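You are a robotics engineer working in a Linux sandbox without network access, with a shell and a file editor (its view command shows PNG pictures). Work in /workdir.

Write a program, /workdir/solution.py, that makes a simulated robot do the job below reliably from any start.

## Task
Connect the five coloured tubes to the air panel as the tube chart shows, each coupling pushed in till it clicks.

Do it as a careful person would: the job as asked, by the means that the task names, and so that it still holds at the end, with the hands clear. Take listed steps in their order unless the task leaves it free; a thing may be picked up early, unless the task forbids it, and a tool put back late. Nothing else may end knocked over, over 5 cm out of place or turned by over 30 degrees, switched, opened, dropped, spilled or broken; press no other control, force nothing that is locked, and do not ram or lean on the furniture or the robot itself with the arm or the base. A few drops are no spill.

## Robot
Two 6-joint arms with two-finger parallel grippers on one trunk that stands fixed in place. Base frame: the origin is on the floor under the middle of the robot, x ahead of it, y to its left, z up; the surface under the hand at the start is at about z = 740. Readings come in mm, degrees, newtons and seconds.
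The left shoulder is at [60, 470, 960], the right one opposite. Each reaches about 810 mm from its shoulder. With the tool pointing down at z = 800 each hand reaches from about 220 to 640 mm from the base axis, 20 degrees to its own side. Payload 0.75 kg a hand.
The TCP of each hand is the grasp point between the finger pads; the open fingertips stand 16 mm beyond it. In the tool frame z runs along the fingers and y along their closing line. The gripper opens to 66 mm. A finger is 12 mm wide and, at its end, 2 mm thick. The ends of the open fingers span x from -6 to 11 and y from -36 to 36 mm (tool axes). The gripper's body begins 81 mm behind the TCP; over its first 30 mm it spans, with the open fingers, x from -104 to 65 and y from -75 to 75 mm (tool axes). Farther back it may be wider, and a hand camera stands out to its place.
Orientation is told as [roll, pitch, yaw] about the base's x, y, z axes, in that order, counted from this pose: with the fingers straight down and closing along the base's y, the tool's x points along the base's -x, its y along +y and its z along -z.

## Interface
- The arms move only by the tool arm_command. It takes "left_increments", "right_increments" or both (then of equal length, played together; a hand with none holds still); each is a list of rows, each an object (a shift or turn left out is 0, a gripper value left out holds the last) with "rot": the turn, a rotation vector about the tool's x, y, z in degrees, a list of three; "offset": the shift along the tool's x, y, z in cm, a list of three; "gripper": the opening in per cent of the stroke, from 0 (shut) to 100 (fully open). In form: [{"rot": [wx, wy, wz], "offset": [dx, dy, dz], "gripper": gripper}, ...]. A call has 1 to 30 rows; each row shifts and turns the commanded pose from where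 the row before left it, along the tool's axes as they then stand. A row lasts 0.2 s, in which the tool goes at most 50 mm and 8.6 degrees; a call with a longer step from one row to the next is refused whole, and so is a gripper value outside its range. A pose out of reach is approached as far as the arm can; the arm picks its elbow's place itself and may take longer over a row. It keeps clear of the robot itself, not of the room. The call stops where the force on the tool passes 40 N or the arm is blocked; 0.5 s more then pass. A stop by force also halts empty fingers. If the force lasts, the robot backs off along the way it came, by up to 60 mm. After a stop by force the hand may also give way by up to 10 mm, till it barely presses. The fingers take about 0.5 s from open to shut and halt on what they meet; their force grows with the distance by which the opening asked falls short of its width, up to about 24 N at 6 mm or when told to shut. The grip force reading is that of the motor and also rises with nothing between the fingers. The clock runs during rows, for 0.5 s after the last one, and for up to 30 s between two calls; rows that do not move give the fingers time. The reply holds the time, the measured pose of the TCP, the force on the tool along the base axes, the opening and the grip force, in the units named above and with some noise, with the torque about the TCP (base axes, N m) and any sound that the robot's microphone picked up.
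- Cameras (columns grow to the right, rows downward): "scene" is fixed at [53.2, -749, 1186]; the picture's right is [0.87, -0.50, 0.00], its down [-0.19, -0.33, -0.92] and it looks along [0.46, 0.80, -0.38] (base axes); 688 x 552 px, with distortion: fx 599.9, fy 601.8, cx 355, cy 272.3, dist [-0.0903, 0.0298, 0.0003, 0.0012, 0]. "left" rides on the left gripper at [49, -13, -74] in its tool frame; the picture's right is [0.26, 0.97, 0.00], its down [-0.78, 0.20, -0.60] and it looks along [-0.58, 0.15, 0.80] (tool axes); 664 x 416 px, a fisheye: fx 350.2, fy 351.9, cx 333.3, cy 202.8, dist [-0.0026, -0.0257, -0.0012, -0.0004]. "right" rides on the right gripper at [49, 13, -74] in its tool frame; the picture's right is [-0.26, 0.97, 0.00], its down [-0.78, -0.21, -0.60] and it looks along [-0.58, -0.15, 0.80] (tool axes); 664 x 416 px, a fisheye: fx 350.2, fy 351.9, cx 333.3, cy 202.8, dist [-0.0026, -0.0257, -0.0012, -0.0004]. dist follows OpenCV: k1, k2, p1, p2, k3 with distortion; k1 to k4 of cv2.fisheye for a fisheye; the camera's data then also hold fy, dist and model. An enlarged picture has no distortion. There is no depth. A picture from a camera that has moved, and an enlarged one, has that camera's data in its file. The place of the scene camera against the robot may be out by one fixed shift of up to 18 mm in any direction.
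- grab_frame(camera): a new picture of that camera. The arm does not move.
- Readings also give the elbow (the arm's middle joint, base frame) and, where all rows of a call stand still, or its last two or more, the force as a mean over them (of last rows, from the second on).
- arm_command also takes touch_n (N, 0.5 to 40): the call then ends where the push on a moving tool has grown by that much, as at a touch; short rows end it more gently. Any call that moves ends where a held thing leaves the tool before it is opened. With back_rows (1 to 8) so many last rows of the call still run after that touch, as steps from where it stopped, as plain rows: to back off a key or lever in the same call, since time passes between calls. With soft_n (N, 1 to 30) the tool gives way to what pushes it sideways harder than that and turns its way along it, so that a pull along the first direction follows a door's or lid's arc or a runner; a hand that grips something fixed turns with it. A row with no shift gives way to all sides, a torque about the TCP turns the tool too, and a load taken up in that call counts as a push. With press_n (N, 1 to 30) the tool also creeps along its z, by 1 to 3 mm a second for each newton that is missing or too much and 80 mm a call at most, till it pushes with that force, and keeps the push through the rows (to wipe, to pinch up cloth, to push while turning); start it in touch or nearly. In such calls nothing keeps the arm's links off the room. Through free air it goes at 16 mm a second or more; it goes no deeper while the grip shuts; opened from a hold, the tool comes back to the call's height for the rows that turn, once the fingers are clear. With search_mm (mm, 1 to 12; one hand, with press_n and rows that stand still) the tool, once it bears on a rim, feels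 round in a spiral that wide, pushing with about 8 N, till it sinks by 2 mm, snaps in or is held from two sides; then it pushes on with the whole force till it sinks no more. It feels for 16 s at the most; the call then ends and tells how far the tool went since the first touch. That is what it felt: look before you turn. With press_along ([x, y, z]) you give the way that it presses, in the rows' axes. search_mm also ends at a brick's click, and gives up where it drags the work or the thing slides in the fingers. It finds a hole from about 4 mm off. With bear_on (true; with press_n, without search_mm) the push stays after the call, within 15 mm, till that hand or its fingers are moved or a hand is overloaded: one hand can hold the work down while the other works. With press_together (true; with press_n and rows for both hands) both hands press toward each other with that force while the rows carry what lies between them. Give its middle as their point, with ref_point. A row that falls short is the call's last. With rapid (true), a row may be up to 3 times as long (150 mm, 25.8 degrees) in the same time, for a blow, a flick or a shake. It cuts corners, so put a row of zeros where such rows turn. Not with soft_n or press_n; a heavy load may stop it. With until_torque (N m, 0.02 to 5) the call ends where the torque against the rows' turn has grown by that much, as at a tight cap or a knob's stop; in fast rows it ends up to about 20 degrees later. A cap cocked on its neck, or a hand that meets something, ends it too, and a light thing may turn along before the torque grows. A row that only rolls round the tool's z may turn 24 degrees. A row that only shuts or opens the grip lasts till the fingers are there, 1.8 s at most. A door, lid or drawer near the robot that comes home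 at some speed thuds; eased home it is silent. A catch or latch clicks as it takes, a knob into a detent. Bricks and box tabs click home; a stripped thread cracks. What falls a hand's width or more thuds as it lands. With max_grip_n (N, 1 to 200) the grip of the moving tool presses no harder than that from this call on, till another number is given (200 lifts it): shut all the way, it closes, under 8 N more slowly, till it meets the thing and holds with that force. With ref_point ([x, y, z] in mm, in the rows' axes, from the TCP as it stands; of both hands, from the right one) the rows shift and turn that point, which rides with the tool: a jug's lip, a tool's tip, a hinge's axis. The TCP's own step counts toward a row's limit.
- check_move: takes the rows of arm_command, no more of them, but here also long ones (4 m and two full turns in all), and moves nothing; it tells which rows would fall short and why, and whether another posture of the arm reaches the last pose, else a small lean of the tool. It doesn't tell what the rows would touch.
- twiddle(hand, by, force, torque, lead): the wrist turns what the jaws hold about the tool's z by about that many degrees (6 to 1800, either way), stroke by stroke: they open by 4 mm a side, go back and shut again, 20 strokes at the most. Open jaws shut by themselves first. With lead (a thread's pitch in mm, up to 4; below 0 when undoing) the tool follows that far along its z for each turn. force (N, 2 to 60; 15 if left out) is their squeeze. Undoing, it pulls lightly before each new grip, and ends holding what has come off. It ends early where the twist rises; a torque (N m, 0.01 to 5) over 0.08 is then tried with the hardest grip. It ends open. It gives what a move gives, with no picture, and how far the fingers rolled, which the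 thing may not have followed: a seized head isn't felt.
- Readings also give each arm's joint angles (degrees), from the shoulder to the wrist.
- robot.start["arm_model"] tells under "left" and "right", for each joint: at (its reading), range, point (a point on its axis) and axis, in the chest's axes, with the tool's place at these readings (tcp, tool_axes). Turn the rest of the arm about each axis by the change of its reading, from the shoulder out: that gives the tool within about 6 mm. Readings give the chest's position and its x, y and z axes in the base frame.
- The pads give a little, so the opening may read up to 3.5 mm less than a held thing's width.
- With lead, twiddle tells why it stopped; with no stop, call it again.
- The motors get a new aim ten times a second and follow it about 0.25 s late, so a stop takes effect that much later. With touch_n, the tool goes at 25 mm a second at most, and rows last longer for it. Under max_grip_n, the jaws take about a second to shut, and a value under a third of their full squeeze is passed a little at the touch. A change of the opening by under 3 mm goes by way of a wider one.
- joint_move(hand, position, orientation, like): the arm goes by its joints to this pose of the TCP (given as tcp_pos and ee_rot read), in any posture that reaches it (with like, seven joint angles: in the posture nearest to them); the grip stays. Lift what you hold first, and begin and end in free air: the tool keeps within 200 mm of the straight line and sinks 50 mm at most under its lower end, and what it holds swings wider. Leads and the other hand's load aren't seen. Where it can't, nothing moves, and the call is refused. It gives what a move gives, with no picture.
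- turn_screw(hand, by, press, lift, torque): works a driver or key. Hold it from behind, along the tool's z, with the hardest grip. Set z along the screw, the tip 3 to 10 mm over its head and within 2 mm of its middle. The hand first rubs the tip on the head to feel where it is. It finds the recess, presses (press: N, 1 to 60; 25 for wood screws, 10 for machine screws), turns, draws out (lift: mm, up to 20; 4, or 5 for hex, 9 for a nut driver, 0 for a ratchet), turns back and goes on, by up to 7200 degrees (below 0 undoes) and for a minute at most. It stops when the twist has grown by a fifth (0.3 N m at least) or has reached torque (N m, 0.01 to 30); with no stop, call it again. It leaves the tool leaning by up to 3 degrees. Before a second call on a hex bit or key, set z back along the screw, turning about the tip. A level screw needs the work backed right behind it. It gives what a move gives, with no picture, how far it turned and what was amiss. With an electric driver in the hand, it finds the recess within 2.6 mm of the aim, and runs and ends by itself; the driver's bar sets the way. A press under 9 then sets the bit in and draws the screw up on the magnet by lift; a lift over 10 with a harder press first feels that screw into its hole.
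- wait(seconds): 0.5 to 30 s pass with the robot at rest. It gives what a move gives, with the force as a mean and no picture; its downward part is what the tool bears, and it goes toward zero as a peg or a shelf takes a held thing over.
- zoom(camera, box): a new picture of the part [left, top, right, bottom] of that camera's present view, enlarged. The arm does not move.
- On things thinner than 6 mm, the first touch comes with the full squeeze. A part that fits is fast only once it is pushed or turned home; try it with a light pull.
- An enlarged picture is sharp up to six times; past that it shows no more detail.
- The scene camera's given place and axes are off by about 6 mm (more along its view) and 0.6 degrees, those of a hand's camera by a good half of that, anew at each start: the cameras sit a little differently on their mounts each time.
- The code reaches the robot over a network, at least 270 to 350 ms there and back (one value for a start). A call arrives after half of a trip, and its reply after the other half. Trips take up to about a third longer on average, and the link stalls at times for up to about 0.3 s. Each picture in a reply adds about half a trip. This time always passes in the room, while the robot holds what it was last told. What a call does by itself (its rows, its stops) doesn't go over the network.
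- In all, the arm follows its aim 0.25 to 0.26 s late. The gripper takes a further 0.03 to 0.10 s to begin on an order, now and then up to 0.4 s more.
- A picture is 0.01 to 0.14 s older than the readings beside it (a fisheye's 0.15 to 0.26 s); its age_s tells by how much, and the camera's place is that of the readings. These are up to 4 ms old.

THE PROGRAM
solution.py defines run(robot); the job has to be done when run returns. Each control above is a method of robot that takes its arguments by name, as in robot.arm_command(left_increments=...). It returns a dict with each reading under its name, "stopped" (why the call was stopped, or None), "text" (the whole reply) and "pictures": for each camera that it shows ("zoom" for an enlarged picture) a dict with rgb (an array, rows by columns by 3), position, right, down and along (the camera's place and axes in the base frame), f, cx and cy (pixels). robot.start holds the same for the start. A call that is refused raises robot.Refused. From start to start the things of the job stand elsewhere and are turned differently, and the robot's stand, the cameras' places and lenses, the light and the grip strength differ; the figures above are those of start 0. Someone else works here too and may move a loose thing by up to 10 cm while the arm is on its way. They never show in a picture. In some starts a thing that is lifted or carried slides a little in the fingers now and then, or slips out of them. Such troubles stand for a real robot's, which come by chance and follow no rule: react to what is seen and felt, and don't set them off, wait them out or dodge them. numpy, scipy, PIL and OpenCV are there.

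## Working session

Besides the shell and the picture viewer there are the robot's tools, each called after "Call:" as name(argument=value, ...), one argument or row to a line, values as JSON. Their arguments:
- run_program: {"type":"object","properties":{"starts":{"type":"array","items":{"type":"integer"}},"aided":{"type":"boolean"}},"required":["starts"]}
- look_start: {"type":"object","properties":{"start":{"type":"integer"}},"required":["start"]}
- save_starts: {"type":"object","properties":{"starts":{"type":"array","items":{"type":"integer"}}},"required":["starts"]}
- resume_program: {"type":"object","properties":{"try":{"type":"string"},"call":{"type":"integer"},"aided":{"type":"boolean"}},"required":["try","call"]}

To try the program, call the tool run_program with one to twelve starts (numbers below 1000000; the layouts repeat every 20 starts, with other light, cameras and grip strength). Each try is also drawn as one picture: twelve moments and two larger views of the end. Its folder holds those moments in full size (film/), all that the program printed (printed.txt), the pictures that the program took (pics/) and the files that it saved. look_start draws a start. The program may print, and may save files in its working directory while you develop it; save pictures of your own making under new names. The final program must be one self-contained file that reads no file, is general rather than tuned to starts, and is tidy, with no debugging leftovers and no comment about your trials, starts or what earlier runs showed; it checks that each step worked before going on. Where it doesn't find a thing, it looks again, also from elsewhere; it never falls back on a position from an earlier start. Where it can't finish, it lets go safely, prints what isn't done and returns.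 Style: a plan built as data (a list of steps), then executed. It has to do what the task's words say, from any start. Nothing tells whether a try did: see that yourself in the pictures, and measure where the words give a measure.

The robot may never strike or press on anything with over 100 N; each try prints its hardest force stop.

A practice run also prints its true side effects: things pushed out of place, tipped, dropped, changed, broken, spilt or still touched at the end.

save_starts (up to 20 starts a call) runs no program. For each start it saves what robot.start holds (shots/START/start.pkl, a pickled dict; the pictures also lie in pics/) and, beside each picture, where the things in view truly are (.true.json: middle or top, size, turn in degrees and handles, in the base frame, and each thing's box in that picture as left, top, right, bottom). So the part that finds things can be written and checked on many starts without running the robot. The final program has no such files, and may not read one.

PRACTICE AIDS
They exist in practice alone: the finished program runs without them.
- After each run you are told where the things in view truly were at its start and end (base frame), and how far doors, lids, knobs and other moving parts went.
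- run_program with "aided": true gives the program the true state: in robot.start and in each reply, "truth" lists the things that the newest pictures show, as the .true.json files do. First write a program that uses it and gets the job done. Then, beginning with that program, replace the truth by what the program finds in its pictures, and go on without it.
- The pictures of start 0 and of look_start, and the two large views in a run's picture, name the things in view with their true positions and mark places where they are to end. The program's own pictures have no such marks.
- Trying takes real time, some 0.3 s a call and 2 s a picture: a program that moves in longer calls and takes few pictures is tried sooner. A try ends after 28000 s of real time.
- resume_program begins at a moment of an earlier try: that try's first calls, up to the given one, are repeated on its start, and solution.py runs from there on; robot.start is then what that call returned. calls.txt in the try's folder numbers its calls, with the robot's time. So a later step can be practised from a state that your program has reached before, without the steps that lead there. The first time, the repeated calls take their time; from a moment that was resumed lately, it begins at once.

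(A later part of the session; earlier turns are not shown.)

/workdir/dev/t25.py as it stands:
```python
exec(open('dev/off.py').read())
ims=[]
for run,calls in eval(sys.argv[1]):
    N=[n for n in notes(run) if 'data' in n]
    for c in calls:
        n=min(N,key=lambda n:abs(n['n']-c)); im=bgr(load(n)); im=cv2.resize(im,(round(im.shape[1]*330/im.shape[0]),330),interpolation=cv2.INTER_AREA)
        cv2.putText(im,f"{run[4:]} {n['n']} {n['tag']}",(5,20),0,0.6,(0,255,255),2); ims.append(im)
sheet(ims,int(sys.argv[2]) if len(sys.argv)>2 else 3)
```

Call:
run_program(
  starts=[50,51,54,57,52,49,46,40],
  aided=true,
)

```text
start 50: the program ran to its end; ended at 20 s after 12 calls; force stops 0; side effects: none; picture: runs/018_start50/film.png
truly, at the start (base frame, mm): blue tube middle [348.0, 34.0, 744.0]; blue coupling middle [437.0, 97.0, 748.0], turned -76.0 degrees; blue coupling middle [456.0, 19.0, 748.0], turned -76.0 degrees; yellow tube middle [324.0, -164.0, 747.0]; yellow coupling middle [418.0, -108.0, 749.0], turned -80.0 degrees; yellow coupling middle [431.0, -193.0, 748.0], turned -84.0 degrees; green tube middle [409.0, 232.0, 744.0]; green coupling middle [517.0, 219.0, 748.0], turned -118.0 degrees; green coupling middle [479.0, 149.0, 748.0], turned -118.0 degrees; red tube middle [370.0, -359.0, 744.0]; red coupling middle [474.0, -392.0, 748.0], turned -129.0 degrees; red coupling middle [423.0, -454.0, 748.0], turned -129.0 degrees; black tube middle [381.0, -97.0, 744.0]; black coupling middle [480.0, -45.0, 748.0], turned -83.0 degrees; black coupling middle [484.0, -126.0, 748.0], turned -82.0 degrees
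truly, at the end (base frame, mm): blue tube middle [348.0, 34.0, 744.0]; blue coupling middle [437.0, 97.0, 748.0], turned -76.0 degrees; blue coupling middle [456.0, 19.0, 748.0], turned -76.0 degrees; yellow tube middle [324.0, -164.0, 747.0]; yellow coupling middle [418.0, -108.0, 749.0], turned -80.0 degrees; yellow coupling middle [431.0, -193.0, 748.0], turned -84.0 degrees; green tube middle [409.0, 232.0, 744.0]; green coupling middle [517.0, 219.0, 748.0], turned -118.0 degrees; green coupling middle [479.0, 149.0, 748.0], turned -118.0 degrees; red tube middle [370.0, -359.0, 744.0]; red coupling middle [474.0, -392.0, 748.0], turned -129.0 degrees; red coupling middle [423.0, -454.0, 748.0], turned -129.0 degrees; black tube middle [381.0, -97.0, 744.0]; black coupling middle [480.0, -45.0, 748.0], turned -83.0 degrees; black coupling middle [484.0, -126.0, 748.0], turned -82.0 degrees; tube chart middle [803.0, -85.0, 903.0], turned -81.0 degrees
Giving up: the left camera could not make out the panel
Not done: blue tube to DRYER IN, blue tube to AIR OUT, yellow tube to DRYER OUT, yellow tube to FILTER IN, green tube to FILTER OUT, green tube to METER IN, red tube to MIXER IN, red tube to METER OUT, black tube to MIXER OUT, black tube to COUNTER IN

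start 51: the program ran to its end; ended at 33 s after 20 calls; force stops 0; side effects: none; picture: runs/018_start51/film.png
truly, at the start (base frame, mm): blue tube middle [438.0, 266.0, 751.0]; blue coupling middle [523.0, 191.0, 749.0], turned -153.0 degrees; blue coupling middle [429.0, 154.0, 749.0], turned -162.0 degrees; yellow tube middle [397.0, -12.0, 744.0]; yellow coupling middle [505.0, -1.0, 748.0], turned -106.0 degrees; yellow coupling middle [483.0, -78.0, 748.0], turned -106.0 degrees; green tube middle [397.0, 276.0, 744.0]; green coupling middle [456.0, 364.0, 748.0], turned -57.0 degrees; green coupling middle [504.0, 303.0, 748.0], turned -56.0 degrees; red tube middle [333.0, -167.0, 744.0]; red coupling middle [442.0, -159.0, 748.0], turned -108.0 degrees; red coupling middle [417.0, -235.0, 748.0], turned -108.0 degrees; black tube middle [347.0, 59.0, 746.0]; black coupling middle [456.0, 46.0, 748.0], turned -117.0 degrees; black coupling middle [418.0, -21.0, 749.0], turned -116.0 degrees
truly, at the end (base frame, mm): blue tube middle [438.0, 266.0, 751.0]; blue coupling middle [523.0, 191.0, 749.0], turned -153.0 degrees; blue coupling middle [429.0, 154.0, 749.0], turned -162.0 degrees; yellow tube middle [397.0, -12.0, 744.0]; yellow coupling middle [505.0, -1.0, 748.0], turned -106.0 degrees; yellow coupling middle [483.0, -78.0, 748.0], turned -106.0 degrees; green tube middle [397.0, 276.0, 744.0]; green coupling middle [456.0, 364.0, 748.0], turned -57.0 degrees; green coupling middle [504.0, 303.0, 748.0], turned -56.0 degrees; red tube middle [333.0, -167.0, 744.0]; red coupling middle [442.0, -159.0, 748.0], turned -108.0 degrees; red coupling middle [417.0, -235.0, 748.0], turned -108.0 degrees; black tube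 middle [347.0, 59.0, 746.0]; black coupling middle [456.0, 46.0, 748.0], turned -117.0 degrees; black coupling middle [418.0, -21.0, 749.0], turned -116.0 degrees; red cassette middle [400.0, -750.0, 756.0], turned -110.0 degrees
Giving up: the left camera could not make out the panel
Not done: blue tube to DRYER IN, blue tube to AIR OUT, yellow tube to DRYER OUT, yellow tube to FILTER IN, green tube to FILTER OUT, green tube to METER IN, red tube to MIXER IN, red tube to METER OUT, black tube to MIXER OUT, black tube to COUNTER IN

start 54: the program ran to its end; ended at 911 s after 561 calls; force stops 0; side effects: none; picture: runs/018_start54/film.png
truly, at the start (base frame, mm): blue tube middle [277.0, 40.0, 747.0]; blue coupling middle [381.0, 83.0, 748.0], turned -90.0 degrees; blue coupling middle [374.0, -19.0, 749.0], turned -100.0 degrees; yellow tube middle [385.0, -134.0, 744.0]; yellow coupling middle [478.0, -77.0, 748.0], turned -80.0 degrees; yellow coupling middle [492.0, -156.0, 748.0], turned -80.0 degrees; green tube middle [400.0, 308.0, 744.0]; green coupling middle [503.0, 345.0, 748.0], turned -92.0 degrees; green coupling middle [500.0, 265.0, 748.0], turned -92.0 degrees; red tube middle [433.0, -377.0, 744.0]; red coupling middle [514.0, -304.0, 748.0], turned -70.0 degrees; red coupling middle [542.0, -379.0, 748.0], turned -70.0 degrees; black tube middle [339.0, 4.0, 744.0]; black coupling middle [440.0, 44.0, 748.0], turned -91.0 degrees; black coupling middle [439.0, -36.0, 748.0], turned -89.0 degrees
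truly, at the end (base frame, mm): blue tube middle [438.0, 192.0, 767.0]; blue coupling middle [538.0, 248.0, 780.0], turned -90.0 degrees; blue coupling middle [538.0, 138.0, 780.0], turned -90.0 degrees; yellow tube middle [438.0, 138.0, 770.0]; yellow coupling middle [538.0, 193.0, 780.0], turned -90.0 degrees; yellow coupling middle [538.0, 83.0, 780.0], turned -91.0 degrees; green tube middle [443.0, -54.0, 766.0]; green coupling middle [538.0, 27.0, 780.0], turned -89.0 degrees; green coupling middle [538.0, -137.0, 780.0], turned -91.0 degrees; red tube middle [454.0, -115.0, 780.0]; red coupling middle [538.0, -192.0, 780.0], turned -92.0 degrees; red coupling middle [538.0, -28.0, 780.0], turned -88.0 degrees; black tube middle [443.0, -163.0, 766.0]; black coupling middle [538.0, -83.0, 780.0], turned -89.0 degrees; black coupling middle [538.0, -247.0, 780.0], turned -91.0 degrees; red cassette middle [400.0, -750.0, 756.0], turned -110.0 degrees
truly, parts that move: sample box inner wall turns from 90 (shut) to 0 (open) degrees: 0 at the start, 0 to 0 on the way, 0 at the end
blue tube: clicked into DRYER IN
blue tube: clicked into AIR OUT
yellow tube: clicked into DRYER OUT
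yellow tube: clicked into FILTER IN
green tube: clicked into METER IN
green tube: clicked into FILTER OUT
black tube: clicked into MIXER OUT
black tube: clicked into COUNTER IN
red tube: clicked into METER OUT
red tube: clicked into MIXER IN
All five tubes are connected.

start 57: the program ran to its end; ended at 46 s after 25 calls; force stops 0; side effects: none; picture: runs/018_start57/film.png
truly, at the start (base frame, mm): blue tube middle [383.0, 42.0, 744.0]; blue coupling middle [482.0, 88.0, 748.0], turned -86.0 degrees; blue coupling middle [487.0, 9.0, 748.0], turned -86.0 degrees; yellow tube middle [340.0, -243.0, 744.0]; yellow coupling middle [441.0, -203.0, 748.0], turned -90.0 degrees; yellow coupling middle [441.0, -283.0, 748.0], turned -90.0 degrees; green tube middle [338.0, 174.0, 744.0]; green coupling middle [435.0, 224.0, 748.0], turned -84.0 degrees; green coupling middle [443.0, 144.0, 748.0], turned -84.0 degrees; red tube middle [298.0, -406.0, 744.0]; red coupling middle [381.0, -335.0, 748.0], turned -71.0 degrees; red coupling middle [406.0, -411.0, 748.0], turned -71.0 degrees; black tube middle [352.0, -82.0, 744.0]; black coupling middle [460.0, -72.0, 748.0], turned -106.0 degrees; black coupling middle [438.0, -148.0, 748.0], turned -106.0 degrees
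truly, at the end (base frame, mm): blue tube middle [383.0, 42.0, 744.0]; blue coupling middle [482.0, 88.0, 748.0], turned -86.0 degrees; blue coupling middle [487.0, 9.0, 748.0], turned -86.0 degrees; yellow tube middle [340.0, -243.0, 744.0]; yellow coupling middle [441.0, -203.0, 748.0], turned -90.0 degrees; yellow coupling middle [441.0, -283.0, 748.0], turned -90.0 degrees; green tube middle [338.0, 174.0, 744.0]; green coupling middle [435.0, 224.0, 748.0], turned -84.0 degrees; green coupling middle [443.0, 144.0, 748.0], turned -84.0 degrees; red tube middle [298.0, -406.0, 744.0]; red coupling middle [381.0, -335.0, 748.0], turned -71.0 degrees; red coupling middle [406.0, -411.0, 748.0], turned -71.0 degrees; black tube middle [352.0, -82.0, 744.0]; black coupling middle [460.0, -72.0, 748.0], turned -106.0 degrees; black coupling middle [438.0, -148.0, 748.0], turned -106.0 degrees
Giving up: the left camera could not make out the panel
Not done: blue tube to DRYER IN, blue tube to AIR OUT, yellow tube to DRYER OUT, yellow tube to FILTER IN, green tube to FILTER OUT, green tube to METER IN, red tube to MIXER IN, red tube to METER OUT, black tube to MIXER OUT, black tube to COUNTER IN

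start 52: the program ran to its end; ended at 51 s after 29 calls; force stops 0; side effects: none; picture: runs/018_start52/film.png
truly, at the start (base frame, mm): blue tube middle [392.0, 104.0, 744.0]; blue coupling middle [476.0, 174.0, 748.0], turned -72.0 degrees; blue coupling middle [501.0, 98.0, 748.0], turned -72.0 degrees; yellow tube middle [381.0, -158.0, 744.0]; yellow coupling middle [478.0, -108.0, 748.0], turned -84.0 degrees; yellow coupling middle [486.0, -187.0, 748.0], turned -84.0 degrees; green tube middle [435.0, 303.0, 744.0]; green coupling middle [498.0, 392.0, 748.0], turned -57.0 degrees; green coupling middle [542.0, 325.0, 748.0], turned -57.0 degrees; red tube middle [421.0, -383.0, 744.0]; red coupling middle [511.0, -322.0, 748.0], turned -77.0 degrees; red coupling middle [529.0, -400.0, 748.0], turned -77.0 degrees; black tube middle [355.0, -3.0, 744.0]; black coupling middle [455.0, 39.0, 748.0], turned -89.0 degrees; black coupling middle [456.0, -41.0, 748.0], turned -89.0 degrees
truly, at the end (base frame, mm): blue tube middle [392.0, 104.0, 744.0]; blue coupling middle [476.0, 174.0, 748.0], turned -72.0 degrees; blue coupling middle [501.0, 98.0, 748.0], turned -72.0 degrees; yellow tube middle [381.0, -158.0, 744.0]; yellow coupling middle [478.0, -108.0, 748.0], turned -84.0 degrees; yellow coupling middle [486.0, -187.0, 748.0], turned -84.0 degrees; green tube middle [435.0, 303.0, 744.0]; green coupling middle [498.0, 392.0, 748.0], turned -57.0 degrees; green coupling middle [542.0, 325.0, 748.0], turned -57.0 degrees; red tube middle [421.0, -383.0, 744.0]; red coupling middle [511.0, -322.0, 748.0], turned -77.0 degrees; red coupling middle [529.0, -400.0, 748.0], turned -77.0 degrees; black tube middle [355.0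, -3.0, 744.0]; black coupling middle [455.0, 39.0, 748.0], turned -89.0 degrees; black coupling middle [456.0, -41.0, 748.0], turned -89.0 degrees; red cassette middle [400.0, -750.0, 756.0], turned -110.0 degrees
Giving up: the left camera could not make out the panel
Not done: blue tube to DRYER IN, blue tube to AIR OUT, yellow tube to DRYER OUT, yellow tube to FILTER IN, green tube to FILTER OUT, green tube to METER IN, red tube to MIXER IN, red tube to METER OUT, black tube to MIXER OUT, black tube to COUNTER IN

start 49: the program ran to its end; ended at 46 s after 25 calls; force stops 0; side effects: none; picture: runs/018_start49/film.png
truly, at the start (base frame, mm): blue tube middle [372.0, 97.0, 744.0]; blue coupling middle [479.0, 119.0, 748.0], turned -99.0 degrees; blue coupling middle [466.0, 40.0, 748.0], turned -99.0 degrees; yellow tube middle [355.0, -250.0, 744.0]; yellow coupling middle [460.0, -218.0, 748.0], turned -94.0 degrees; yellow coupling middle [454.0, -298.0, 748.0], turned -94.0 degrees; green tube middle [445.0, 296.0, 744.0]; green coupling middle [553.0, 280.0, 748.0], turned -120.0 degrees; green coupling middle [513.0, 211.0, 748.0], turned -120.0 degrees; red tube middle [369.0, -488.0, 744.0]; red coupling middle [438.0, -404.0, 748.0], turned -61.0 degrees; red coupling middle [477.0, -474.0, 748.0], turned -61.0 degrees; black tube middle [398.0, -133.0, 744.0]; black coupling middle [502.0, -101.0, 748.0], turned -95.0 degrees; black coupling middle [495.0, -181.0, 748.0], turned -95.0 degrees
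truly, at the end (base frame, mm): blue tube middle [372.0, 97.0, 744.0]; blue coupling middle [479.0, 119.0, 748.0], turned -99.0 degrees; blue coupling middle [466.0, 40.0, 748.0], turned -99.0 degrees; yellow tube middle [355.0, -250.0, 744.0]; yellow coupling middle [460.0, -218.0, 748.0], turned -94.0 degrees; yellow coupling middle [454.0, -298.0, 748.0], turned -94.0 degrees; green tube middle [445.0, 296.0, 744.0]; green coupling middle [553.0, 280.0, 748.0], turned -120.0 degrees; green coupling middle [513.0, 211.0, 748.0], turned -120.0 degrees; red tube middle [369.0, -488.0, 744.0]; red coupling middle [438.0, -404.0, 748.0], turned -61.0 degrees; red coupling middle [477.0, -474.0, 748.0], turned -61.0 degrees; black tube middle [398.0, -133.0, 744.0]; black coupling middle [502.0, -101.0, 748.0], turned -95.0 degrees; black coupling middle [495.0, -181.0, 748.0], turned -95.0 degrees; tube chart middle [791.0, -113.0, 903.0], turned -95.0 degrees
Giving up: the left camera could not make out the panel
Not done: blue tube to DRYER IN, blue tube to AIR OUT, yellow tube to DRYER OUT, yellow tube to FILTER IN, green tube to FILTER OUT, green tube to METER IN, red tube to MIXER IN, red tube to METER OUT, black tube to MIXER OUT, black tube to COUNTER IN

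start 46: the program ran to its end; ended at 847 s after 537 calls; force stops 0; side effects: none; picture: runs/018_start46/film.png
truly, at the start (base frame, mm): blue tube middle [278.0, 107.0, 744.0]; blue coupling middle [377.0, 151.0, 748.0], turned -88.0 degrees; blue coupling middle [382.0, 71.0, 748.0], turned -88.0 degrees; yellow tube middle [372.0, -83.0, 746.0]; yellow coupling middle [476.0, -36.0, 748.0], turned -109.0 degrees; yellow coupling middle [450.0, -111.0, 748.0], turned -110.0 degrees; green tube middle [380.0, 394.0, 744.0]; green coupling middle [488.0, 409.0, 748.0], turned -104.0 degrees; green coupling middle [469.0, 331.0, 748.0], turned -104.0 degrees; red tube middle [284.0, -144.0, 745.0]; red coupling middle [376.0, -87.0, 749.0], turned -80.0 degrees; red coupling middle [391.0, -166.0, 748.0], turned -81.0 degrees; black tube middle [391.0, 164.0, 744.0]; black coupling middle [500.0, 163.0, 748.0], turned -113.0 degrees; black coupling middle [469.0, 89.0, 748.0], turned -113.0 degrees
truly, at the end (base frame, mm): blue tube middle [439.0, 244.0, 767.0]; blue coupling middle [538.0, 298.0, 780.0], turned -90.0 degrees; blue coupling middle [538.0, 188.0, 780.0], turned -90.0 degrees; yellow tube middle [451.0, 155.0, 769.0]; yellow coupling middle [537.0, 243.0, 780.0], turned -90.0 degrees; yellow coupling middle [537.0, 132.0, 780.0], turned -90.0 degrees; green tube middle [443.0, -5.0, 768.0]; green coupling middle [538.0, 77.0, 780.0], turned -90.0 degrees; green coupling middle [538.0, -87.0, 780.0], turned -90.0 degrees; red tube middle [442.0, -60.0, 771.0]; red coupling middle [538.0, 22.0, 780.0], turned -89.0 degrees; red coupling middle [538.0, -142.0, 780.0], turned -91.0 degrees; black tube middle [455.0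, -114.0, 772.0]; black coupling middle [538.0, -33.0, 780.0], turned -89.0 degrees; red cassette middle [400.0, -700.0, 756.0], turned -110.0 degrees
blue tube: another tube is in the fingers' way
blue tube: clicked into DRYER IN
blue tube: clicked into AIR OUT
yellow tube: clicked into DRYER OUT
yellow tube: clicked into FILTER IN
red tube: clicked into METER OUT
red tube: clicked into MIXER IN
green tube: clicked into FILTER OUT
green tube: clicked into METER IN
black tube: clicked into COUNTER IN
black tube: clicked into MIXER OUT
All five tubes are connected.

start 40: the program ran to its end; ended at 64 s after 36 calls; force stops 0; side effects: none; picture: runs/018_start40/film.png
truly, at the start (base frame, mm): blue tube middle [387.0, 95.0, 744.0]; blue coupling middle [491.0, 128.0, 748.0], turned -94.0 degrees; blue coupling middle [485.0, 48.0, 748.0], turned -94.0 degrees; yellow tube middle [300.0, -130.0, 745.0]; yellow coupling middle [383.0, -56.0, 748.0], turned -70.0 degrees; yellow coupling middle [409.0, -136.0, 749.0], turned -72.0 degrees; green tube middle [402.0, 328.0, 744.0]; green coupling middle [509.0, 308.0, 748.0], turned -122.0 degrees; green coupling middle [466.0, 240.0, 748.0], turned -122.0 degrees; red tube middle [333.0, -274.0, 744.0]; red coupling middle [440.0, -295.0, 748.0], turned -123.0 degrees; red coupling middle [397.0, -362.0, 748.0], turned -123.0 degrees; black tube middle [394.0, -121.0, 744.0]; black coupling middle [497.0, -86.0, 748.0], turned -93.0 degrees; black coupling middle [494.0, -166.0, 748.0], turned -93.0 degrees
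truly, at the end (base frame, mm): blue tube middle [387.0, 95.0, 744.0]; blue coupling middle [491.0, 128.0, 748.0], turned -94.0 degrees; blue coupling middle [485.0, 48.0, 748.0], turned -94.0 degrees; yellow tube middle [300.0, -130.0, 745.0]; yellow coupling middle [383.0, -56.0, 748.0], turned -70.0 degrees; yellow coupling middle [409.0, -136.0, 749.0], turned -72.0 degrees; green tube middle [402.0, 328.0, 744.0]; green coupling middle [509.0, 308.0, 748.0], turned -122.0 degrees; green coupling middle [466.0, 240.0, 748.0], turned -122.0 degrees; red tube middle [333.0, -274.0, 744.0]; red coupling middle [440.0, -295.0, 748.0], turned -123.0 degrees; red coupling middle [397.0, -362.0, 748.0], turned -123.0 degrees; black tube middle [394.0, -121.0, 744.0]; black coupling middle [497.0, -86.0, 748.0], turned -93.0 degrees; black coupling middle [494.0, -166.0, 748.0], turned -93.0 degrees
Giving up: the left camera could not make out the panel
Not done: blue tube to DRYER IN, blue tube to AIR OUT, yellow tube to DRYER OUT, yellow tube to FILTER IN, green tube to FILTER OUT, green tube to METER IN, red tube to MIXER IN, red tube to METER OUT, black tube to MIXER OUT, black tube to COUNTER IN
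```

```bash
cd /workdir; for s in 50 51 57 52 49 40 54 46; do echo == $s; grep -E "panel|first|INDEX|rings|^\[[0-9]+\] (left|right) |CAL|   cal" runs/018_start$s/dbg.txt | grep -v File | cut -c1-230 | head -24; done
```

```text
== 50
[0] panel 18.66 [ 522.5 -135.   740. ]
[3] first right (array([-29.3, -28. ,   1.4]), (np.int64(455), np.int64(259)))
[3]    rings [ 0.  0.  0.  0.  0.  0.  0.  1.  1.  1.  1.  0.  1.  1.  1. -1.  0. -1. -1. -1.] breaks [ 0.  0.  0.  0.  0.  0.  0.  0.  0.  0.  0.  0.  0.  1.  1. -1.  0.  0.  0.  0.]
[3] INDEX 0 1.00 (array([-29.3, -28.1,   1.4]), (np.int64(453), np.int64(259)))
[5] first right (array([-27.1, -29.2,   2.5]), (np.int64(392), np.int64(209)))
[5]    rings [ 0.  0.  0.  0.  0.  0.  0.  0.  1.  1.  1.  0.  0.  1.  1. -1. -1.  0.  0. -1.] breaks [0. 0. 0. 0. 0. 0. 0. 0. 0. 0. 0. 0. 0. 0. 1. 0. 0. 0. 0. 0.]
[5] INDEX 0 1.50 (array([-27.2, -29.2,   2.5]), (np.int64(388), np.int64(209)))
[8] first left (array([  2. , -68.6,   5.8]), (np.int64(525), np.int64(276)))
[8]    rings [ 0.  0. -1. -1. -1. -1.  1.  1.  1.  1.  1.  1.  1.  0.  0.  0.  0.  0.  0.  0.] breaks [0.  0.  0.  0.  0.  0.  0.  0.6 1.  1.  0.  0.  0.  0.  0.  0.  0.  0.  0.  0. ]
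[8] INDEX 1 1.21 (array([  2.4, -13.2,   5.6]), (np.int64(587), np.int64(271)))
[10] first left (array([  2.4, -68.4,   4.9]), (np.int64(380), np.int64(215)))
[10]    rings [-1. -1. -1. -1.  0. -1.  1.  1.  0.  0.  1.  1.  1.  0.  0.  0.  0.  0.  0.  0.] breaks [ 0.  0.  0.  0.  0.  0. -1.  0.  1.  0.  0.  0.  0.  0.  0.  0.  0.  0.  0.  0.]
[10] INDEX 1 0.99 (array([  2.8, -13. ,   4.6]), (np.int64(404), np.int64(214)))
[12] first left (array([  2.2, -12.7,   6.1]), (np.int64(647), np.int64(298)))
[12]    rings [ 0. -1. -1. -1. -1.  1.  1.  1.  1.  1.  1.  1.  1.  1.  0.  0.  0.  0.  0.  0.] breaks [0.  0.  0.  0.  0.  0.  0.4 1.  1.  0.6 0.  0.  0.  0.  0.  0.  0.  0.  0.  0. ]
[12] INDEX 0 0.97 (array([  2.2, -12.7,   6.1]), (np.int64(650), np.int64(300)))
[12] CAL left 0 [0. 0. 0. 0. 0. 0. 0. 0.] [0. 0. 0.] [ 541.7 -113.8  740. ] 0.00
    raise Setback(f"the {hand} camera could not make out the panel")
<run_path>.Setback: the left camera could not make out the panel
== 51
[0] panel 16.10 [537.5 -10.  740. ]
[3] first left (array([-16.5,  -5.3,  -2.3]), (np.int64(542), np.int64(263)))
[3]    rings [-1. -1. -1.  0.  0.  1.  1.  1.  0.  0.  1.  1.  1.  0.  0.  0.  0.  0.  0.  0.] breaks [ 0.   0.   0.   0.   0.  -1.  -0.7  1.   1.   0.   0.   0.   0.   0.   0.   0.   0.   0.   0.   0. ]
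[3] INDEX 0 0.85 (array([-16.5,  -5.3,  -2.3]), (np.int64(536), np.int64(263)))
[5] first left (array([-15.9,  -6.8,  -0.8]), (np.int64(419), np.int64(212)))
[5]    rings [-1.  0.  0.  0. -1.  1.  1.  0.  0.  0.  1.  1.  1.  0.  0.  0.  0.  0.  0.  0.] breaks [ 0.   0.   0.   0.   0.  -1.   0.1  1.   0.   0.   0.   0.   0.   0.   0.   0.   0.   0.   0.   0. ]
[5] INDEX 0 0.96 (array([-16. ,  -6.8,  -0.8]), (np.int64(416), np.int64(212)))
[7] first left (array([-16.2,  -5. ,  -2.1]), (np.int64(582), np.int64(288)))
[7]    rings [-1. -1. -1. -1.  0.  0.  1.  1.  1.  0.  0.  1.  1.  1.  0.  0.  0.  0.  0.  0.] breaks [0.  0.  0.  0.  0.  0.  0.5 1.  1.  1.  0.  0.  0.  0.  0.  0.  0.  0.  0.  0. ]
[7] INDEX -1 0.25 (array([-16.1, -60.5,  -2. ]), (np.int64(491), np.int64(260)))
[9] panel 13.93 [537.5 -17.5 740. ]
[11] first right (array([-5.6, 39.3,  1.9]), (np.int64(515), np.int64(266)))
[11]    rings [ 0.  0.  0.  0.  0.  0.  0.  1.  1.  1.  1.  1.  1.  1. -1. -1. -1. -1. -1.  0.] breaks [ 0.  0.  0.  0.  0.  0.  0.  0.  0.  0.  0.  0.  1.  1. -1.  0.  0.  0.  0.  0.]
[11] INDEX -1 1.00 (array([ -5.4, -16.2,   1.8]), (np.int64(559), np.int64(265)))
[13] first right (array([-4.8, 38.4,  1.2]), (np.int64(435), np.int64(240)))
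[13]    rings [ 0.  0.  0.  0.  0.  0.  0.  1.  1.  1.  1.  0.  1.  1. -1. -1.  0.  0. -1. -1.] breaks [ 0.  0.  0.  0.  0.  0.  0.  0.  0.  0.  0.  0.  0.  1. -1. -1.  0.  0.  0.  0.]
[13] INDEX -1 1.50 (array([ -4.5, -16.9,   1. ]), (np.int64(477), np.int64(239)))
[16] first left (array([-14.1,  -4. ,  -1.9]), (np.int64(566), np.int64(287)))
[16]    rings [-1. -1. -1. -1.  0.  1.  1.  1.  0.  1.  1.  1.  1.  0.  0.  0.  0.  0.  0.  0.] breaks [ 0.   0.   0.   0.   0.  -1.   0.5  1.   0.   0.   0.   0.   0.   0.   0.   0.   0.   0.   0.   0. ]
[16] INDEX -1 0.23 (array([-14.4, -59.5,  -1.6]), (np.int64(512), np.int64(288)))
[18] first left (array([-14. ,  -5.1,  -0.9]), (np.int64(416), np.int64(210)))
[18]    rings [-1.  0.  0.  0. -1.  1.  1.  0.  0.  0.  1.  1.  1.  0.  0.  0.  0.  0.  0.  0.] breaks [ 0.  0.  0.  0.  0. -1.  0.  1.  0.  0.  0.  0.  0.  0.  0.  0.  0.  0.  0.  0.]
[18] INDEX 0 0.99 (array([-14. ,  -5.1,  -1. ]), (np.int64(413), np.int64(210)))
[20] first left (array([-14. ,  -3.4,  -2.6]), (np.int64(602), np.int64(296)))
== 57
[0] panel 15.31 [ 537.5 -107.5  740. ]
[3] first right (array([-13.2, -12.1,  -1.5]), (np.int64(472), np.int64(257)))
[3]    rings [ 0.  0.  0.  0.  0.  0.  0.  0.  1.  1.  1.  0.  1.  1.  1.  0.  0. -1. -1. -1.] breaks [ 0.  0.  0.  0.  0.  0.  0.  0.  0.  0.  0.  0.  0.  1.  1. -1.  0.  0.  0.  0.]
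[3] INDEX 2 0.00 (array([-13.2,  98. ,  -1.3]), (np.int64(461), np.int64(257)))
[5] first right (array([-13.3, -11.1,  -1.3]), (np.int64(391), np.int64(198)))
[5]    rings [ 0.  0.  0.  0.  0.  0.  0.  0.  1.  1.  1.  0.  0.  1.  1. -1.  0.  0.  0.  0.] breaks [ 0.  0.  0.  0.  0.  0.  0.  0.  0.  0.  0.  0.  0.  1.  1. -1.  0.  0.  0.  0.]
[5] INDEX 0 1.00 (array([-13.3, -11.1,  -1.3]), (np.int64(392), np.int64(199)))
[7] first right (array([-12.3, -13.2,  -0.5]), (np.int64(551), np.int64(296)))
[7]    rings [ 0.  0.  0.  0.  0.  0.  1.  1.  1.  1.  0.  1.  1.  1.  1.  0. -1. -1. -1. -1.] breaks [0. 0. 0. 0. 0. 0. 0. 0. 0. 0. 0. 0. 1. 1. 1. 0. 0. 0. 0. 0.]
[7] INDEX 0 0.50 (array([-12.3, -13.2,  -0.5]), (np.int64(550), np.int64(296)))
[9] panel 7.13 [ 426.1 -117.3  740. ]
[11] panel 11.31 [542.5 -90.  740. ]
[14] first right (array([-8.1, 60. , -1.3]), (np.int64(488), np.int64(278)))
[14]    rings [ 0.  0.  0.  0.  0.  0.  0.  1.  1.  1.  1.  1.  1.  1. -1. -1. -1. -1. -1.  0.] breaks [ 0.  0.  0.  0.  0.  0.  0.  0.  0.  0.  0.  0.  1.  1. -1.  0.  0.  0.  0.  0.]
[14] INDEX -1 1.00 (array([-8. ,  4.6, -1.6]), (np.int64(555), np.int64(276)))
[16] first right (array([-8.1,  5.7, -1.4]), (np.int64(396), np.int64(206)))
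[16]    rings [ 0.  0.  0.  0.  0.  0.  0.  0.  1.  1.  1.  0.  0.  1.  1. -1.  0.  0.  0.  0.] breaks [ 0.  0.  0.  0.  0.  0.  0.  0.  0.  0.  0.  0.  0.  1.  1. -1.  0.  0.  0.  0.]
[16] INDEX 0 1.00 (array([-8.2,  5.8, -1.5]), (np.int64(392), np.int64(202)))
[18] first right (array([-6.8,  4.5, -0.2]), (np.int64(559), np.int64(291)))
[18]    rings [ 0.  0.  0.  0.  0.  0.  1.  1.  1.  1.  0.  1.  1.  1.  0. -1. -1. -1. -1.  0.] breaks [ 0.   0.   0.   0.   0.   0.   0.   0.   0.   0.   0.  -1.   1.  -0.1  1.   0.   0.   0.   0.   0. ]
[18] INDEX 0 1.50 (array([-6.8,  4.5, -0.2]), (np.int64(555), np.int64(290)))
[21] first left (array([-12.5,   2.1,   1. ]), (np.int64(431), np.int64(236)))
[21]    rings [-1. -1. -1. -1.  0.  1.  1.  1.  0.  1.  1.  1.  1.  0.  0.  0.  0.  0.  0.  0.] breaks [ 0.  0.  0.  0.  0. -1.  1.  1.  0.  0.  0.  0.  0.  0.  0.  0.  0.  0.  0.  0.]
[21] INDEX -1 0.50 (array([-12.8, -53.2,   1.2]), (np.int64(399), np.int64(235)))
== 52
[0] panel 17.59 [542.5 -17.5 740. ]
[3] first left (array([-15.8, -29.7,   6.4]), (np.int64(526), np.int64(271)))
[3]    rings [-1.  -1.  -1.  -1.  -1.   1.   1.   1.   1.   1.   1.   1.   1.   0.9  0.   0.   0.   0.   0.   0. ] breaks [0. 0. 0. 0. 0. 0. 1. 1. 1. 0. 0. 0. 0. 0. 0. 0. 0. 0. 0. 0.]
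[3] INDEX 0 1.00 (array([-15.9, -29.8,   6.4]), (np.int64(520), np.int64(270)))
[5] first left (array([-13.4, -27.5,   6.5]), (np.int64(444), np.int64(241)))
[5]    rings [-1.  -1.  -1.   0.  -1.   1.   1.   1.   0.   1.   1.   1.   0.9  0.   0.   0.   0.   0.   0.   0. ] breaks [ 0.  0.  0.  0.  0. -1.  1.  1.  0.  0.  0.  0.  0.  0.  0.  0.  0.  0.  0.  0.]
[5] INDEX 0 0.50 (array([-13.5, -27.5,   6.5]), (np.int64(443), np.int64(240)))
[7] first left (array([-16. , -29.3,   7. ]), (np.int64(555), np.int64(304)))
[7]    rings [ 0. -1. -1. -1. -1.  1.  1.  1.  1.  1.  1.  1.  1.  1.  1.  0.  0.  0.  0.  0.] breaks [0.  0.  0.  0.  0.  0.  0.  1.  1.  0.6 0.  0.  0.  0.  0.  0.  0.  0.  0.  0. ]
[7] INDEX 0 1.19 (array([-16. , -29.3,   7. ]), (np.int64(555), np.int64(304)))
[9] panel 5.90 [ 414.9 -187.4  740. ]
[11] panel 11.91 [520.3   3.9 740. ]
[13] first left (array([-33.6,  -3.2,   6.4]), (np.int64(495), np.int64(267)))
[13]    rings [-1.  -1.  -1.  -1.  -1.   1.   1.   1.   0.   1.   1.   1.   1.   0.8  0.   0.   0.   0.   0.   0. ] breaks [0. 0. 0. 0. 0. 0. 1. 1. 1. 0. 0. 0. 0. 0. 0. 0. 0. 0. 0. 0.]
[13] INDEX 0 1.00 (array([-33.6,  -3.2,   6.4]), (np.int64(486), np.int64(267)))
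[15] first left (array([-29.3,  -0.7,   6.6]), (np.int64(391), np.int64(236)))
[15]    rings [-1.  -1.   0.   0.  -1.   1.   1.   1.   0.   0.   1.   1.   0.7  0.5  0.   0.   0.   0.   0.   0. ] breaks [0 0 0 0 0 0 0 0 0 0 0 0 0 0 0 0 0 0 0 0]
[15] INDEX 0 1.00 (array([-29.3,  -0.7,   6.6]), (np.int64(381), np.int64(235)))
[17] first left (array([-35.4,  -2.1,   7. ]), (np.int64(507), np.int64(297)))
[17]    rings [-1.  -1.  -1.  -1.  -1.   0.   1.   1.   1.   1.   0.   1.   1.   1.   0.7  0.   0.   0.   0.   0. ] breaks [0. 0. 0. 0. 0. 0. 0. 0. 1. 0. 0. 0. 0. 0. 0. 0. 0. 0. 0. 0.]
[17] INDEX 1 0.00 (array([-34. ,  52.7,   6.9]), (np.int64(433), np.int64(265)))
[20] panel 14.48 [549.9  -9.4 740. ]
[22] first right (array([10.4, 38. , -0. ]), (np.int64(572), np.int64(266)))
[22]    rings [ 0.  0.  0.  0.  0.  0.  0.  1.  1.  1.  1.  1.  1.  1. -1. -1. -1. -1. -1.  0.] breaks [ 0.   0.   0.   0.   0.   0.   0.   0.   0.   1.   0.   0.   0.5  1.  -1.   0.   0.   0.   0.   0. ]
== 49
[0] panel 10.83 [540.  -57.5 740. ]
[3] first right (array([-17.1,  46.2,  -1.6]), (np.int64(624), np.int64(295)))
[3]    rings [ 0.  0.  0.  0.  0.  0.  0.  1.  1.  1.  0.  1.  1.  1.  0.  0.  0.  0. -1. -1.] breaks [ 0.   0.   0.   0.   0.   0.   0.   0.   0.   0.   0.   0.   1.  -0.1  1.   0.   0.   0.   0.   0. ]
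[3] INDEX 2 0.00 (array([-17.2, 156.2,  -1.6]), (np.int64(563), np.int64(271)))
[5] first right (array([-15.5,  45.9,   0. ]), (np.int64(544), np.int64(244)))
[5]    rings [0. 0. 0. 0. 0. 0. 0. 1. 1. 1. 0. 0. 1. 1. 1. 0. 0. 0. 0. 0.] breaks [0.  0.  0.  0.  0.  0.  0.  0.  0.  0.  0.  0.  1.  0.8 1.  0.  0.  0.  0.  0. ]
[5] INDEX 2 0.00 (array([-15.6, 155.9,   0.1]), (np.int64(486), np.int64(233)))
[7] first right (array([-17.3,  -8.5,  -0.6]), (np.int64(518), np.int64(274)))
[7]    rings [ 0.  0.  0.  0.  0.  0.  1.  1.  1.  1.  0.  1.  1.  1.  0.  0.  0.  0.  0. -1.] breaks [ 0.  0.  0.  0.  0.  0.  0.  0.  0.  0.  0.  0. -1.  1.  0.  0.  0.  0.  0.  0.]
[7] INDEX 1 0.00 (array([-17.6,  46.7,  -0.5]), (np.int64(578), np.int64(271)))
[9] panel 9.10 [540.  -57.5 740. ]
[11] panel 9.78 [ 530. -100.  740.]
[14] panel 13.39 [ 562.8 -108.7  740. ]
[16] first right (array([18.1, 39. , -0. ]), (np.int64(548), np.int64(258)))
[16]    rings [ 0.  0.  0.  0.  0.  0.  0.  1.  1.  1.  1.  1.  1.  1. -1. -1. -1. -1. -1.  0.] breaks [ 0.   0.   0.   0.   0.   0.   0.   0.   0.   0.   0.   0.   0.4  1.  -1.   0.   0.   0.   0.   0. ]
[16] INDEX -1 1.28 (array([ 22.8, -16.2,  -0.2]), (np.int64(618), np.int64(257)))
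[18] first right (array([ 29.1, -16.9,   1.5]), (np.int64(559), np.int64(238)))
[18]    rings [ 0.  0.  0.  0.  0.  0.  0.  0.  1.  1.  1.  1.  1.  1.  1. -1. -1. -1. -1. -1.] breaks [ 0.  0.  0.  0.  0.  0.  0.  0.  0.  0.  0.  0.  0.  0.  1. -1. -1.  0.  0.  0.]
[18] INDEX 0 1.50 (array([ 29.1, -16.9,   1.5]), (np.int64(558), np.int64(237)))
[21] first left (array([-20.6, -19.1,   5.3]), (np.int64(504), np.int64(238)))
[21]    rings [-1. -1. -1. -1.  0.  1.  1.  1.  0.  1.  1.  1.  0.  0.  0.  0.  0.  0.  0.  0.] breaks [ 0.  0.  0.  0.  0. -1.  1.  1.  0.  0.  0.  0.  0.  0.  0.  0.  0.  0.  0.  0.]
[21] INDEX -1 0.50 (array([-16.6, -74.1,   5.2]), (np.int64(444), np.int64(220)))
[23] first left (array([-21.3, -19.6,   4.9]), (np.int64(470), np.int64(228)))
[23]    rings [-1.  0.  0.  0. -1.  1.  1.  0.  0.  1.  1.  1.  0.  0.  0.  0.  0.  0.  0.  0.] breaks [0. 0. 0. 0. 0. 0. 1. 1. 0. 0. 0. 0. 0. 0. 0. 0. 0. 0. 0. 0.]
== 40
[0] panel 17.07 [532.5 -52.5 740. ]
[3] first right (array([-16.4,   4.3,   4.4]), (np.int64(509), np.int64(250)))
[3]    rings [ 0.  0.  0.  0.  0.  0.  0.  1.  1.  1.  1.  0.  1.  1.  1.  0.  0.  0. -1. -1.] breaks [ 0.   0.   0.   0.   0.   0.   0.   0.   0.   0.   0.   0.   0.   0.6  1.  -1.   0.   0.   0.   0. ]
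[3] INDEX 2 0.00 (array([-16.5, 114.3,   4.3]), (np.int64(491), np.int64(248)))
[5] first right (array([-14.9,   3.4,   5.2]), (np.int64(413), np.int64(232)))
[5]    rings [ 0.  0.  0.  0.  0.  0.  0.  0.  1.  1.  1.  0.  0.  1.  1. -1.  0.  0.  0.  0.] breaks [ 0.  0.  0.  0.  0.  0.  0.  0.  0.  0.  0.  0.  0.  1.  1. -1.  0.  0.  0.  0.]
[5] INDEX 0 1.00 (array([-15. ,   3.4,   5.2]), (np.int64(414), np.int64(232)))
[7] first right (array([-16.8,   3.8,   4.7]), (np.int64(524), np.int64(275)))
[7]    rings [ 0.  0.  0.  0.  0.  0.  1.  1.  1.  1.  0.  1.  1.  1.  0.  0. -1. -1. -1. -1.] breaks [ 0.   0.   0.   0.   0.   0.   0.   0.   0.   0.   0.  -1.   1.   0.6  0.   0.   0.   0.   0.   0. ]
[7] INDEX 0 0.68 (array([-16.9,   3.9,   4.7]), (np.int64(515), np.int64(275)))
[9] panel 15.09 [532.5 -50.  740. ]
[11] first right (array([-16.8,   6.4,   3.9]), (np.int64(520), np.int64(251)))
[11]    rings [ 0.  0.  0.  0.  0.  0.  0.  1.  1.  1.  1.  1.  1.  1.  1.  0. -1. -1. -1. -1.] breaks [ 0.  0.  0.  0.  0.  0.  0.  0.  0.  0.  0.  0.  0.  1.  1. -1.  0.  0.  0.  0.]
[11] INDEX 0 0.51 (array([-16.8,   6.4,   3.9]), (np.int64(516), np.int64(251)))
[13] first right (array([-14.7,   5.5,   4.7]), (np.int64(396), np.int64(221)))
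[13]    rings [ 0.  0.  0.  0.  0.  0.  0.  0.  1.  1.  1.  0.  0.  1.  1. -1.  0.  0.  0.  0.] breaks [ 0.   0.   0.   0.   0.   0.   0.   0.   0.   0.   0.   0.   0.   0.9  1.  -1.   0.   0.   0.   0. ]
[13] INDEX 0 1.00 (array([-14.8,   5.6,   4.7]), (np.int64(395), np.int64(219)))
[15] first right (array([-17. ,   5.9,   4.6]), (np.int64(526), np.int64(272)))
[15]    rings [ 0.  0.  0.  0.  0.  0.  1.  1.  1.  1.  0.  1.  1.  1.  0.  0.  0. -1. -1. -1.] breaks [ 0.   0.   0.   0.   0.   0.   0.   0.   0.   0.   0.  -1.   1.   0.7  0.   0.   0.   0.   0.   0. ]
[15] INDEX 0 0.65 (array([-17. ,   6. ,   4.7]), (np.int64(534), np.int64(271)))
[18] panel 12.97 [577.5 -20.  740. ]
[20] first left (array([ 24.6, -20.4,  -1.8]), (np.int64(500), np.int64(223)))
[20]    rings [ 0. -1. -1. -1. -1. -1.  1.  1.  1.  1.  1.  1.  0.  0.  0.  0.  0.  0.  0.  0.] breaks [ 0.   0.   0.   0.   0.   0.  -1.  -0.8  1.   0.   0.   0.   0.   0.   0.   0.   0.   0.   0.   0. ]
[20] INDEX 1 1.38 (array([25. , 34.8, -1.9]), (np.int64(541), np.int64(213)))
== 54
[0] panel 17.67 [552.5   2.5 740. ]
[3] first left (array([  2.2, -54.3,   2.2]), (np.int64(574), np.int64(281)))
[3]    rings [ 0. -1. -1. -1. -1. -1.  1.  1.  1.  1.  1.  1.  1.  0.  0.  0.  0.  0.  0.  0.] breaks [ 0.   0.   0.   0.   0.   0.  -1.  -0.3  1.   0.   0.   0.   0.   0.   0.   0.   0.   0.   0.   0. ]
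[3] INDEX 1 1.17 (array([2.6, 1.2, 2. ]), (np.int64(634), np.int64(281)))
[5] first left (array([3.1, 1.6, 2.2]), (np.int64(537), np.int64(232)))
[5]    rings [-1. -1.  0.  0. -1.  1.  1.  0.  1.  1.  1.  1.  0.  0.  0.  0.  0.  0.  0.  0.] breaks [ 0.   0.   0.   0.  -1.  -1.  -0.1  0.   0.   0.   0.   0.   0.   0.   0.   0.   0.   0.   0.   0. ]
[5] INDEX 0 1.00 (array([3.1, 1.6, 2.2]), (np.int64(533), np.int64(232)))
[7] first left (array([  1.9, -54.3,   2. ]), (np.int64(647), np.int64(332)))
[7]    rings [ 0.  0. -1. -1. -1. -1.  1.  1.  1.  1.  1.  1.  1.  1.  1.  0.  0.  0.  0.  0.] breaks [0. 0. 0. 0. 0. 0. 0. 1. 1. 1. 0. 0. 0. 0. 0. 0. 0. 0. 0. 0.]
[7] INDEX 1 0.98 (array([2.1, 1.4, 1.9]), (np.int64(739), np.int64(329)))
[9] panel 10.25 [555.3   3.  740. ]
[11] first left (array([10.3,  5.5,  1.8]), (np.int64(600), np.int64(273)))
[11]    rings [-1. -1. -1. -1. -1.  1.  1.  1.  1.  1.  1.  1.  0.  0.  0.  0.  0.  0.  0.  0.] breaks [ 0.  0.  0.  0.  0. -1. -0.  1.  0.  0.  0.  0.  0.  0.  0.  0.  0.  0.  0.  0.]
[11] INDEX 0 1.00 (array([10.4,  5.5,  1.8]), (np.int64(604), np.int64(273)))
[13] first left (array([ 10. , -49.4,   2.1]), (np.int64(493), np.int64(246)))
[13]    rings [-1. -1. -1. -1.  0. -1.  1.  1.  0.  1.  1.  1.  1.  0.  0.  0.  0.  0.  0.  0.] breaks [ 0.  0.  0.  0.  0. -1. -1. -0.  1.  0.  0.  0.  0.  0.  0.  0.  0.  0.  0.  0.]
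[13] INDEX 1 1.02 (array([12.1,  6. ,  1.7]), (np.int64(545), np.int64(246)))
[15] first left (array([8.1, 5.9, 2.4]), (np.int64(746), np.int64(336)))
[15]    rings [ 0. -1. -1. -1. -1.  1.  1.  1.  1.  1.  1.  1.  1.  1.  0.  0.  0.  0.  0.  0.] breaks [ 0.   0.   0.   0.   0.   0.  -0.6  1.   1.  -0.2  0.   0.   0.   0.   0.   0.   0.   0.   0.   0. ]
[15] INDEX 0 1.58 (array([8.1, 5.9, 2.4]), (np.int64(743), np.int64(335)))
[17] first left (array([6.1, 2.6, 1.8]), (np.int64(663), np.int64(296)))
[17]    rings [-1. -1. -1. -1. -1.  1.  1.  1.  1.  1.  1.  1.  0.  0.  0.  0.  0.  0.  0.  0.] breaks [0.  0.  0.  0.  0.  0.  0.3 1.  0.  0.  0.  0.  0.  0.  0.  0.  0.  0.  0.  0. ]
[17] INDEX 0 0.84 (array([6.1, 2.6, 1.8]), (np.int64(669), np.int64(295)))
[19] first left (array([7.8, 3.2, 1.7]), (np.int64(550), np.int64(254)))
== 46
[0] panel 14.56 [532.5  17.5 740. ]
[3] first left (array([-25.4, -36.3,   0.4]), (np.int64(518), np.int64(249)))
[3]    rings [0. 0. 0. 0. 0. 0. 1. 1. 1. 0. 1. 1. 1. 1. 0. 0. 0. 0. 0. 0.] breaks [0.  0.  0.  0.  0.  0.  0.2 1.  1.  0.  0.  0.  0.  0.  0.  0.  0.  0.  0.  0. ]
[3] INDEX 0 0.41 (array([-25.4, -36.3,   0.4]), (np.int64(519), np.int64(250)))
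[5] first left (array([-23.4, -37.1,   1.6]), (np.int64(526), np.int64(231)))
[5]    rings [ 0.  0.  0.  0. -1.  1.  1.  1.  0.  0.  1.  1.  1.  0.  0.  0.  0.  0.  0.  0.] breaks [0.  0.  0.  0.  0.  0.  0.3 1.  0.  0.  0.  0.  0.  0.  0.  0.  0.  0.  0.  0. ]
[5] INDEX 0 0.87 (array([-23.5, -37.1,   1.4]), (np.int64(504), np.int64(216)))
[7] first left (array([-25.8,  18.8,  -0.6]), (np.int64(493), np.int64(244)))
[7]    rings [0. 0. 0. 0. 0. 0. 1. 1. 1. 0. 1. 1. 1. 1. 0. 0. 0. 0. 0. 0.] breaks [ 0.   0.   0.   0.   0.   0.   1.   1.  -0.2  0.   0.   0.   0.   0.   0.   0.   0.   0.   0.   0. ]
[7] INDEX -1 0.60 (array([-25.9, -36.1,  -0.6]), (np.int64(530), np.int64(241)))
[9] panel 6.94 [467.1 -19.5 740. ]
[11] panel 14.52 [557.3  71.5 740. ]
[13] first left (array([ 12.5, -26.6,   2.1]), (np.int64(508), np.int64(233)))
[13]    rings [ 0. -1. -1. -1. -1. -1.  1.  1.  1.  1.  1.  1.  1.  0.  0.  0.  0.  0.  0.  0.] breaks [ 0.   0.   0.   0.   0.   0.  -1.  -0.8  1.   0.   0.   0.   0.   0.   0.   0.   0.   0.   0.   0. ]
[13] INDEX 1 1.38 (array([17.2, 28.5,  1.9]), (np.int64(559), np.int64(226)))
[15] first left (array([23.9, 29.4,  3.3]), (np.int64(487), np.int64(208)))
[15]    rings [-1. -1. -1. -1. -1.  1.  1.  1.  1.  1.  1.  1.  0.  0.  0.  0.  0.  0.  0.  0.] breaks [ 0.   0.   0.   0.  -1.  -1.  -0.2  0.   0.   0.   0.   0.   0.   0.   0.   0.   0.   0.   0.   0. ]
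[15] INDEX 0 1.00 (array([23.9, 29.3,  3.3]), (np.int64(484), np.int64(207)))
[17] first left (array([11.7, 30.2,  0.5]), (np.int64(595), np.int64(262)))
[17]    rings [-1. -1. -1. -1. -1.  1.  1.  1.  1.  1.  1.  1.  1.  1.  0.  0.  0.  0.  0.  0.] breaks [0.  0.  0.  0.  0.  0.  0.1 1.  1.  0.  0.  0.  0.  0.  0.  0.  0.  0.  0.  0. ]
[17] INDEX 0 1.45 (array([11.7, 30.2,  0.5]), (np.int64(603), np.int64(262)))
[19] first left (array([9.2, 6.6, 1.3]), (np.int64(572), np.int64(234)))
[19]    rings [-1. -1. -1. -1. -1.  1.  1.  1.  1.  1.  1.  1.  1.  0.  0.  0.  0.  0.  0.  0.] breaks [ 0.  0.  0.  0.  0.  0. -0.  1.  1.  0.  0.  0.  0.  0.  0.  0.  0.  0.  0.  0.]
[19] INDEX 0 1.50 (array([9.2, 6.6, 1.3]), (np.int64(576), np.int64(234)))
```

```bash
cd /workdir; cat dev/off.py; cat dev/t26.py; python3 dev/t25.py "[('018_start51',[3,5,7]),('018_start49',[3,5,7]),('018_start46',[3,5,7]),('018_start50',[3,8,12])]" 3
```

```text
import glob,sys,pickle
sys.path.insert(0,'/workdir/dev'); from sheet import sheet
for _f in sorted(glob.glob('/workdir/src/[0-4]*.py')): exec(open(_f).read())
np.set_printoptions(precision=1,suppress=True,linewidth=220)
def notes(run): return pickle.load(open(f'/workdir/runs/{run}/notes.pkl','rb'))
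def load(n):
    d=dict(n['data']); d['rgb']=cv2.imdecode(d['rgb'],1); p=Picture(d); p.raw=d['rgb']; p.pose=Pose(*n['pose'])
    p.hidden=np.unpackbits(n['hidden'])[:p.hidden.size].reshape(p.hidden.shape).astype(bool)
    if n.get('tool'): p.tool=Pose(*n['tool'])
    return p
def bgr(p,gain=1.0): return np.clip(p.raw[...,::-1]*gain,0,255).astype(np.uint8).copy()
def draw(im,p,pose,col=(0,255,0)):
    for uv in p.project(pose.at(outline(pose.local(p.pose.p))[0])): cv2.circle(im,tuple(uv.round().astype(int)),1,col,-1)
def true_of(n,colour):
    out=[]
    for t in n['truth'] or []:
        if t['name']==colour+' coupling':
            a,b=np.radians(t['yaw']+90),np.radians(t['tilt']); out.append((np.array(t['centre']),np.array([np.cos(a)*np.sin(b),np.sin(a)*np.sin(b),np.cos(b)])))
    return out
exec(open('dev/off.py').read())
L=[]
def dbg(*a): L.append(a)
import os,re
for run in sorted(glob.glob('runs/01[67]_*')):
    run=run[5:]; out=[]
    for n in [n for n in notes(run) if n['tag']=='cal'][:6]:
        p=load(n); panel=Pose(*n['panel']); start=p.pose; fixes=[]
        for shift in lattice((0,-20,20),(0,-27.5,27.5),[0]):
            p.pose=start.shifted(panel.R@shift); fixes.append(fix_on_panel(p,panel,p.tool.p+panel.R@shift,12,3,22))
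        fix=max(filter(None,fixes),key=lambda f:f.rings,default=None)
        if not fix: out.append('none'); continue
        p.pose=fix.pose; k,m=miscount(p,panel)
        y=panel.p[1]+p.tool.p[1]-fix.pivot[1]-55*k
        out.append(f"{y:.0f}/{m:.1f}")
        if run in sys.argv: print(*L[-1])
    print(run,*out)
```

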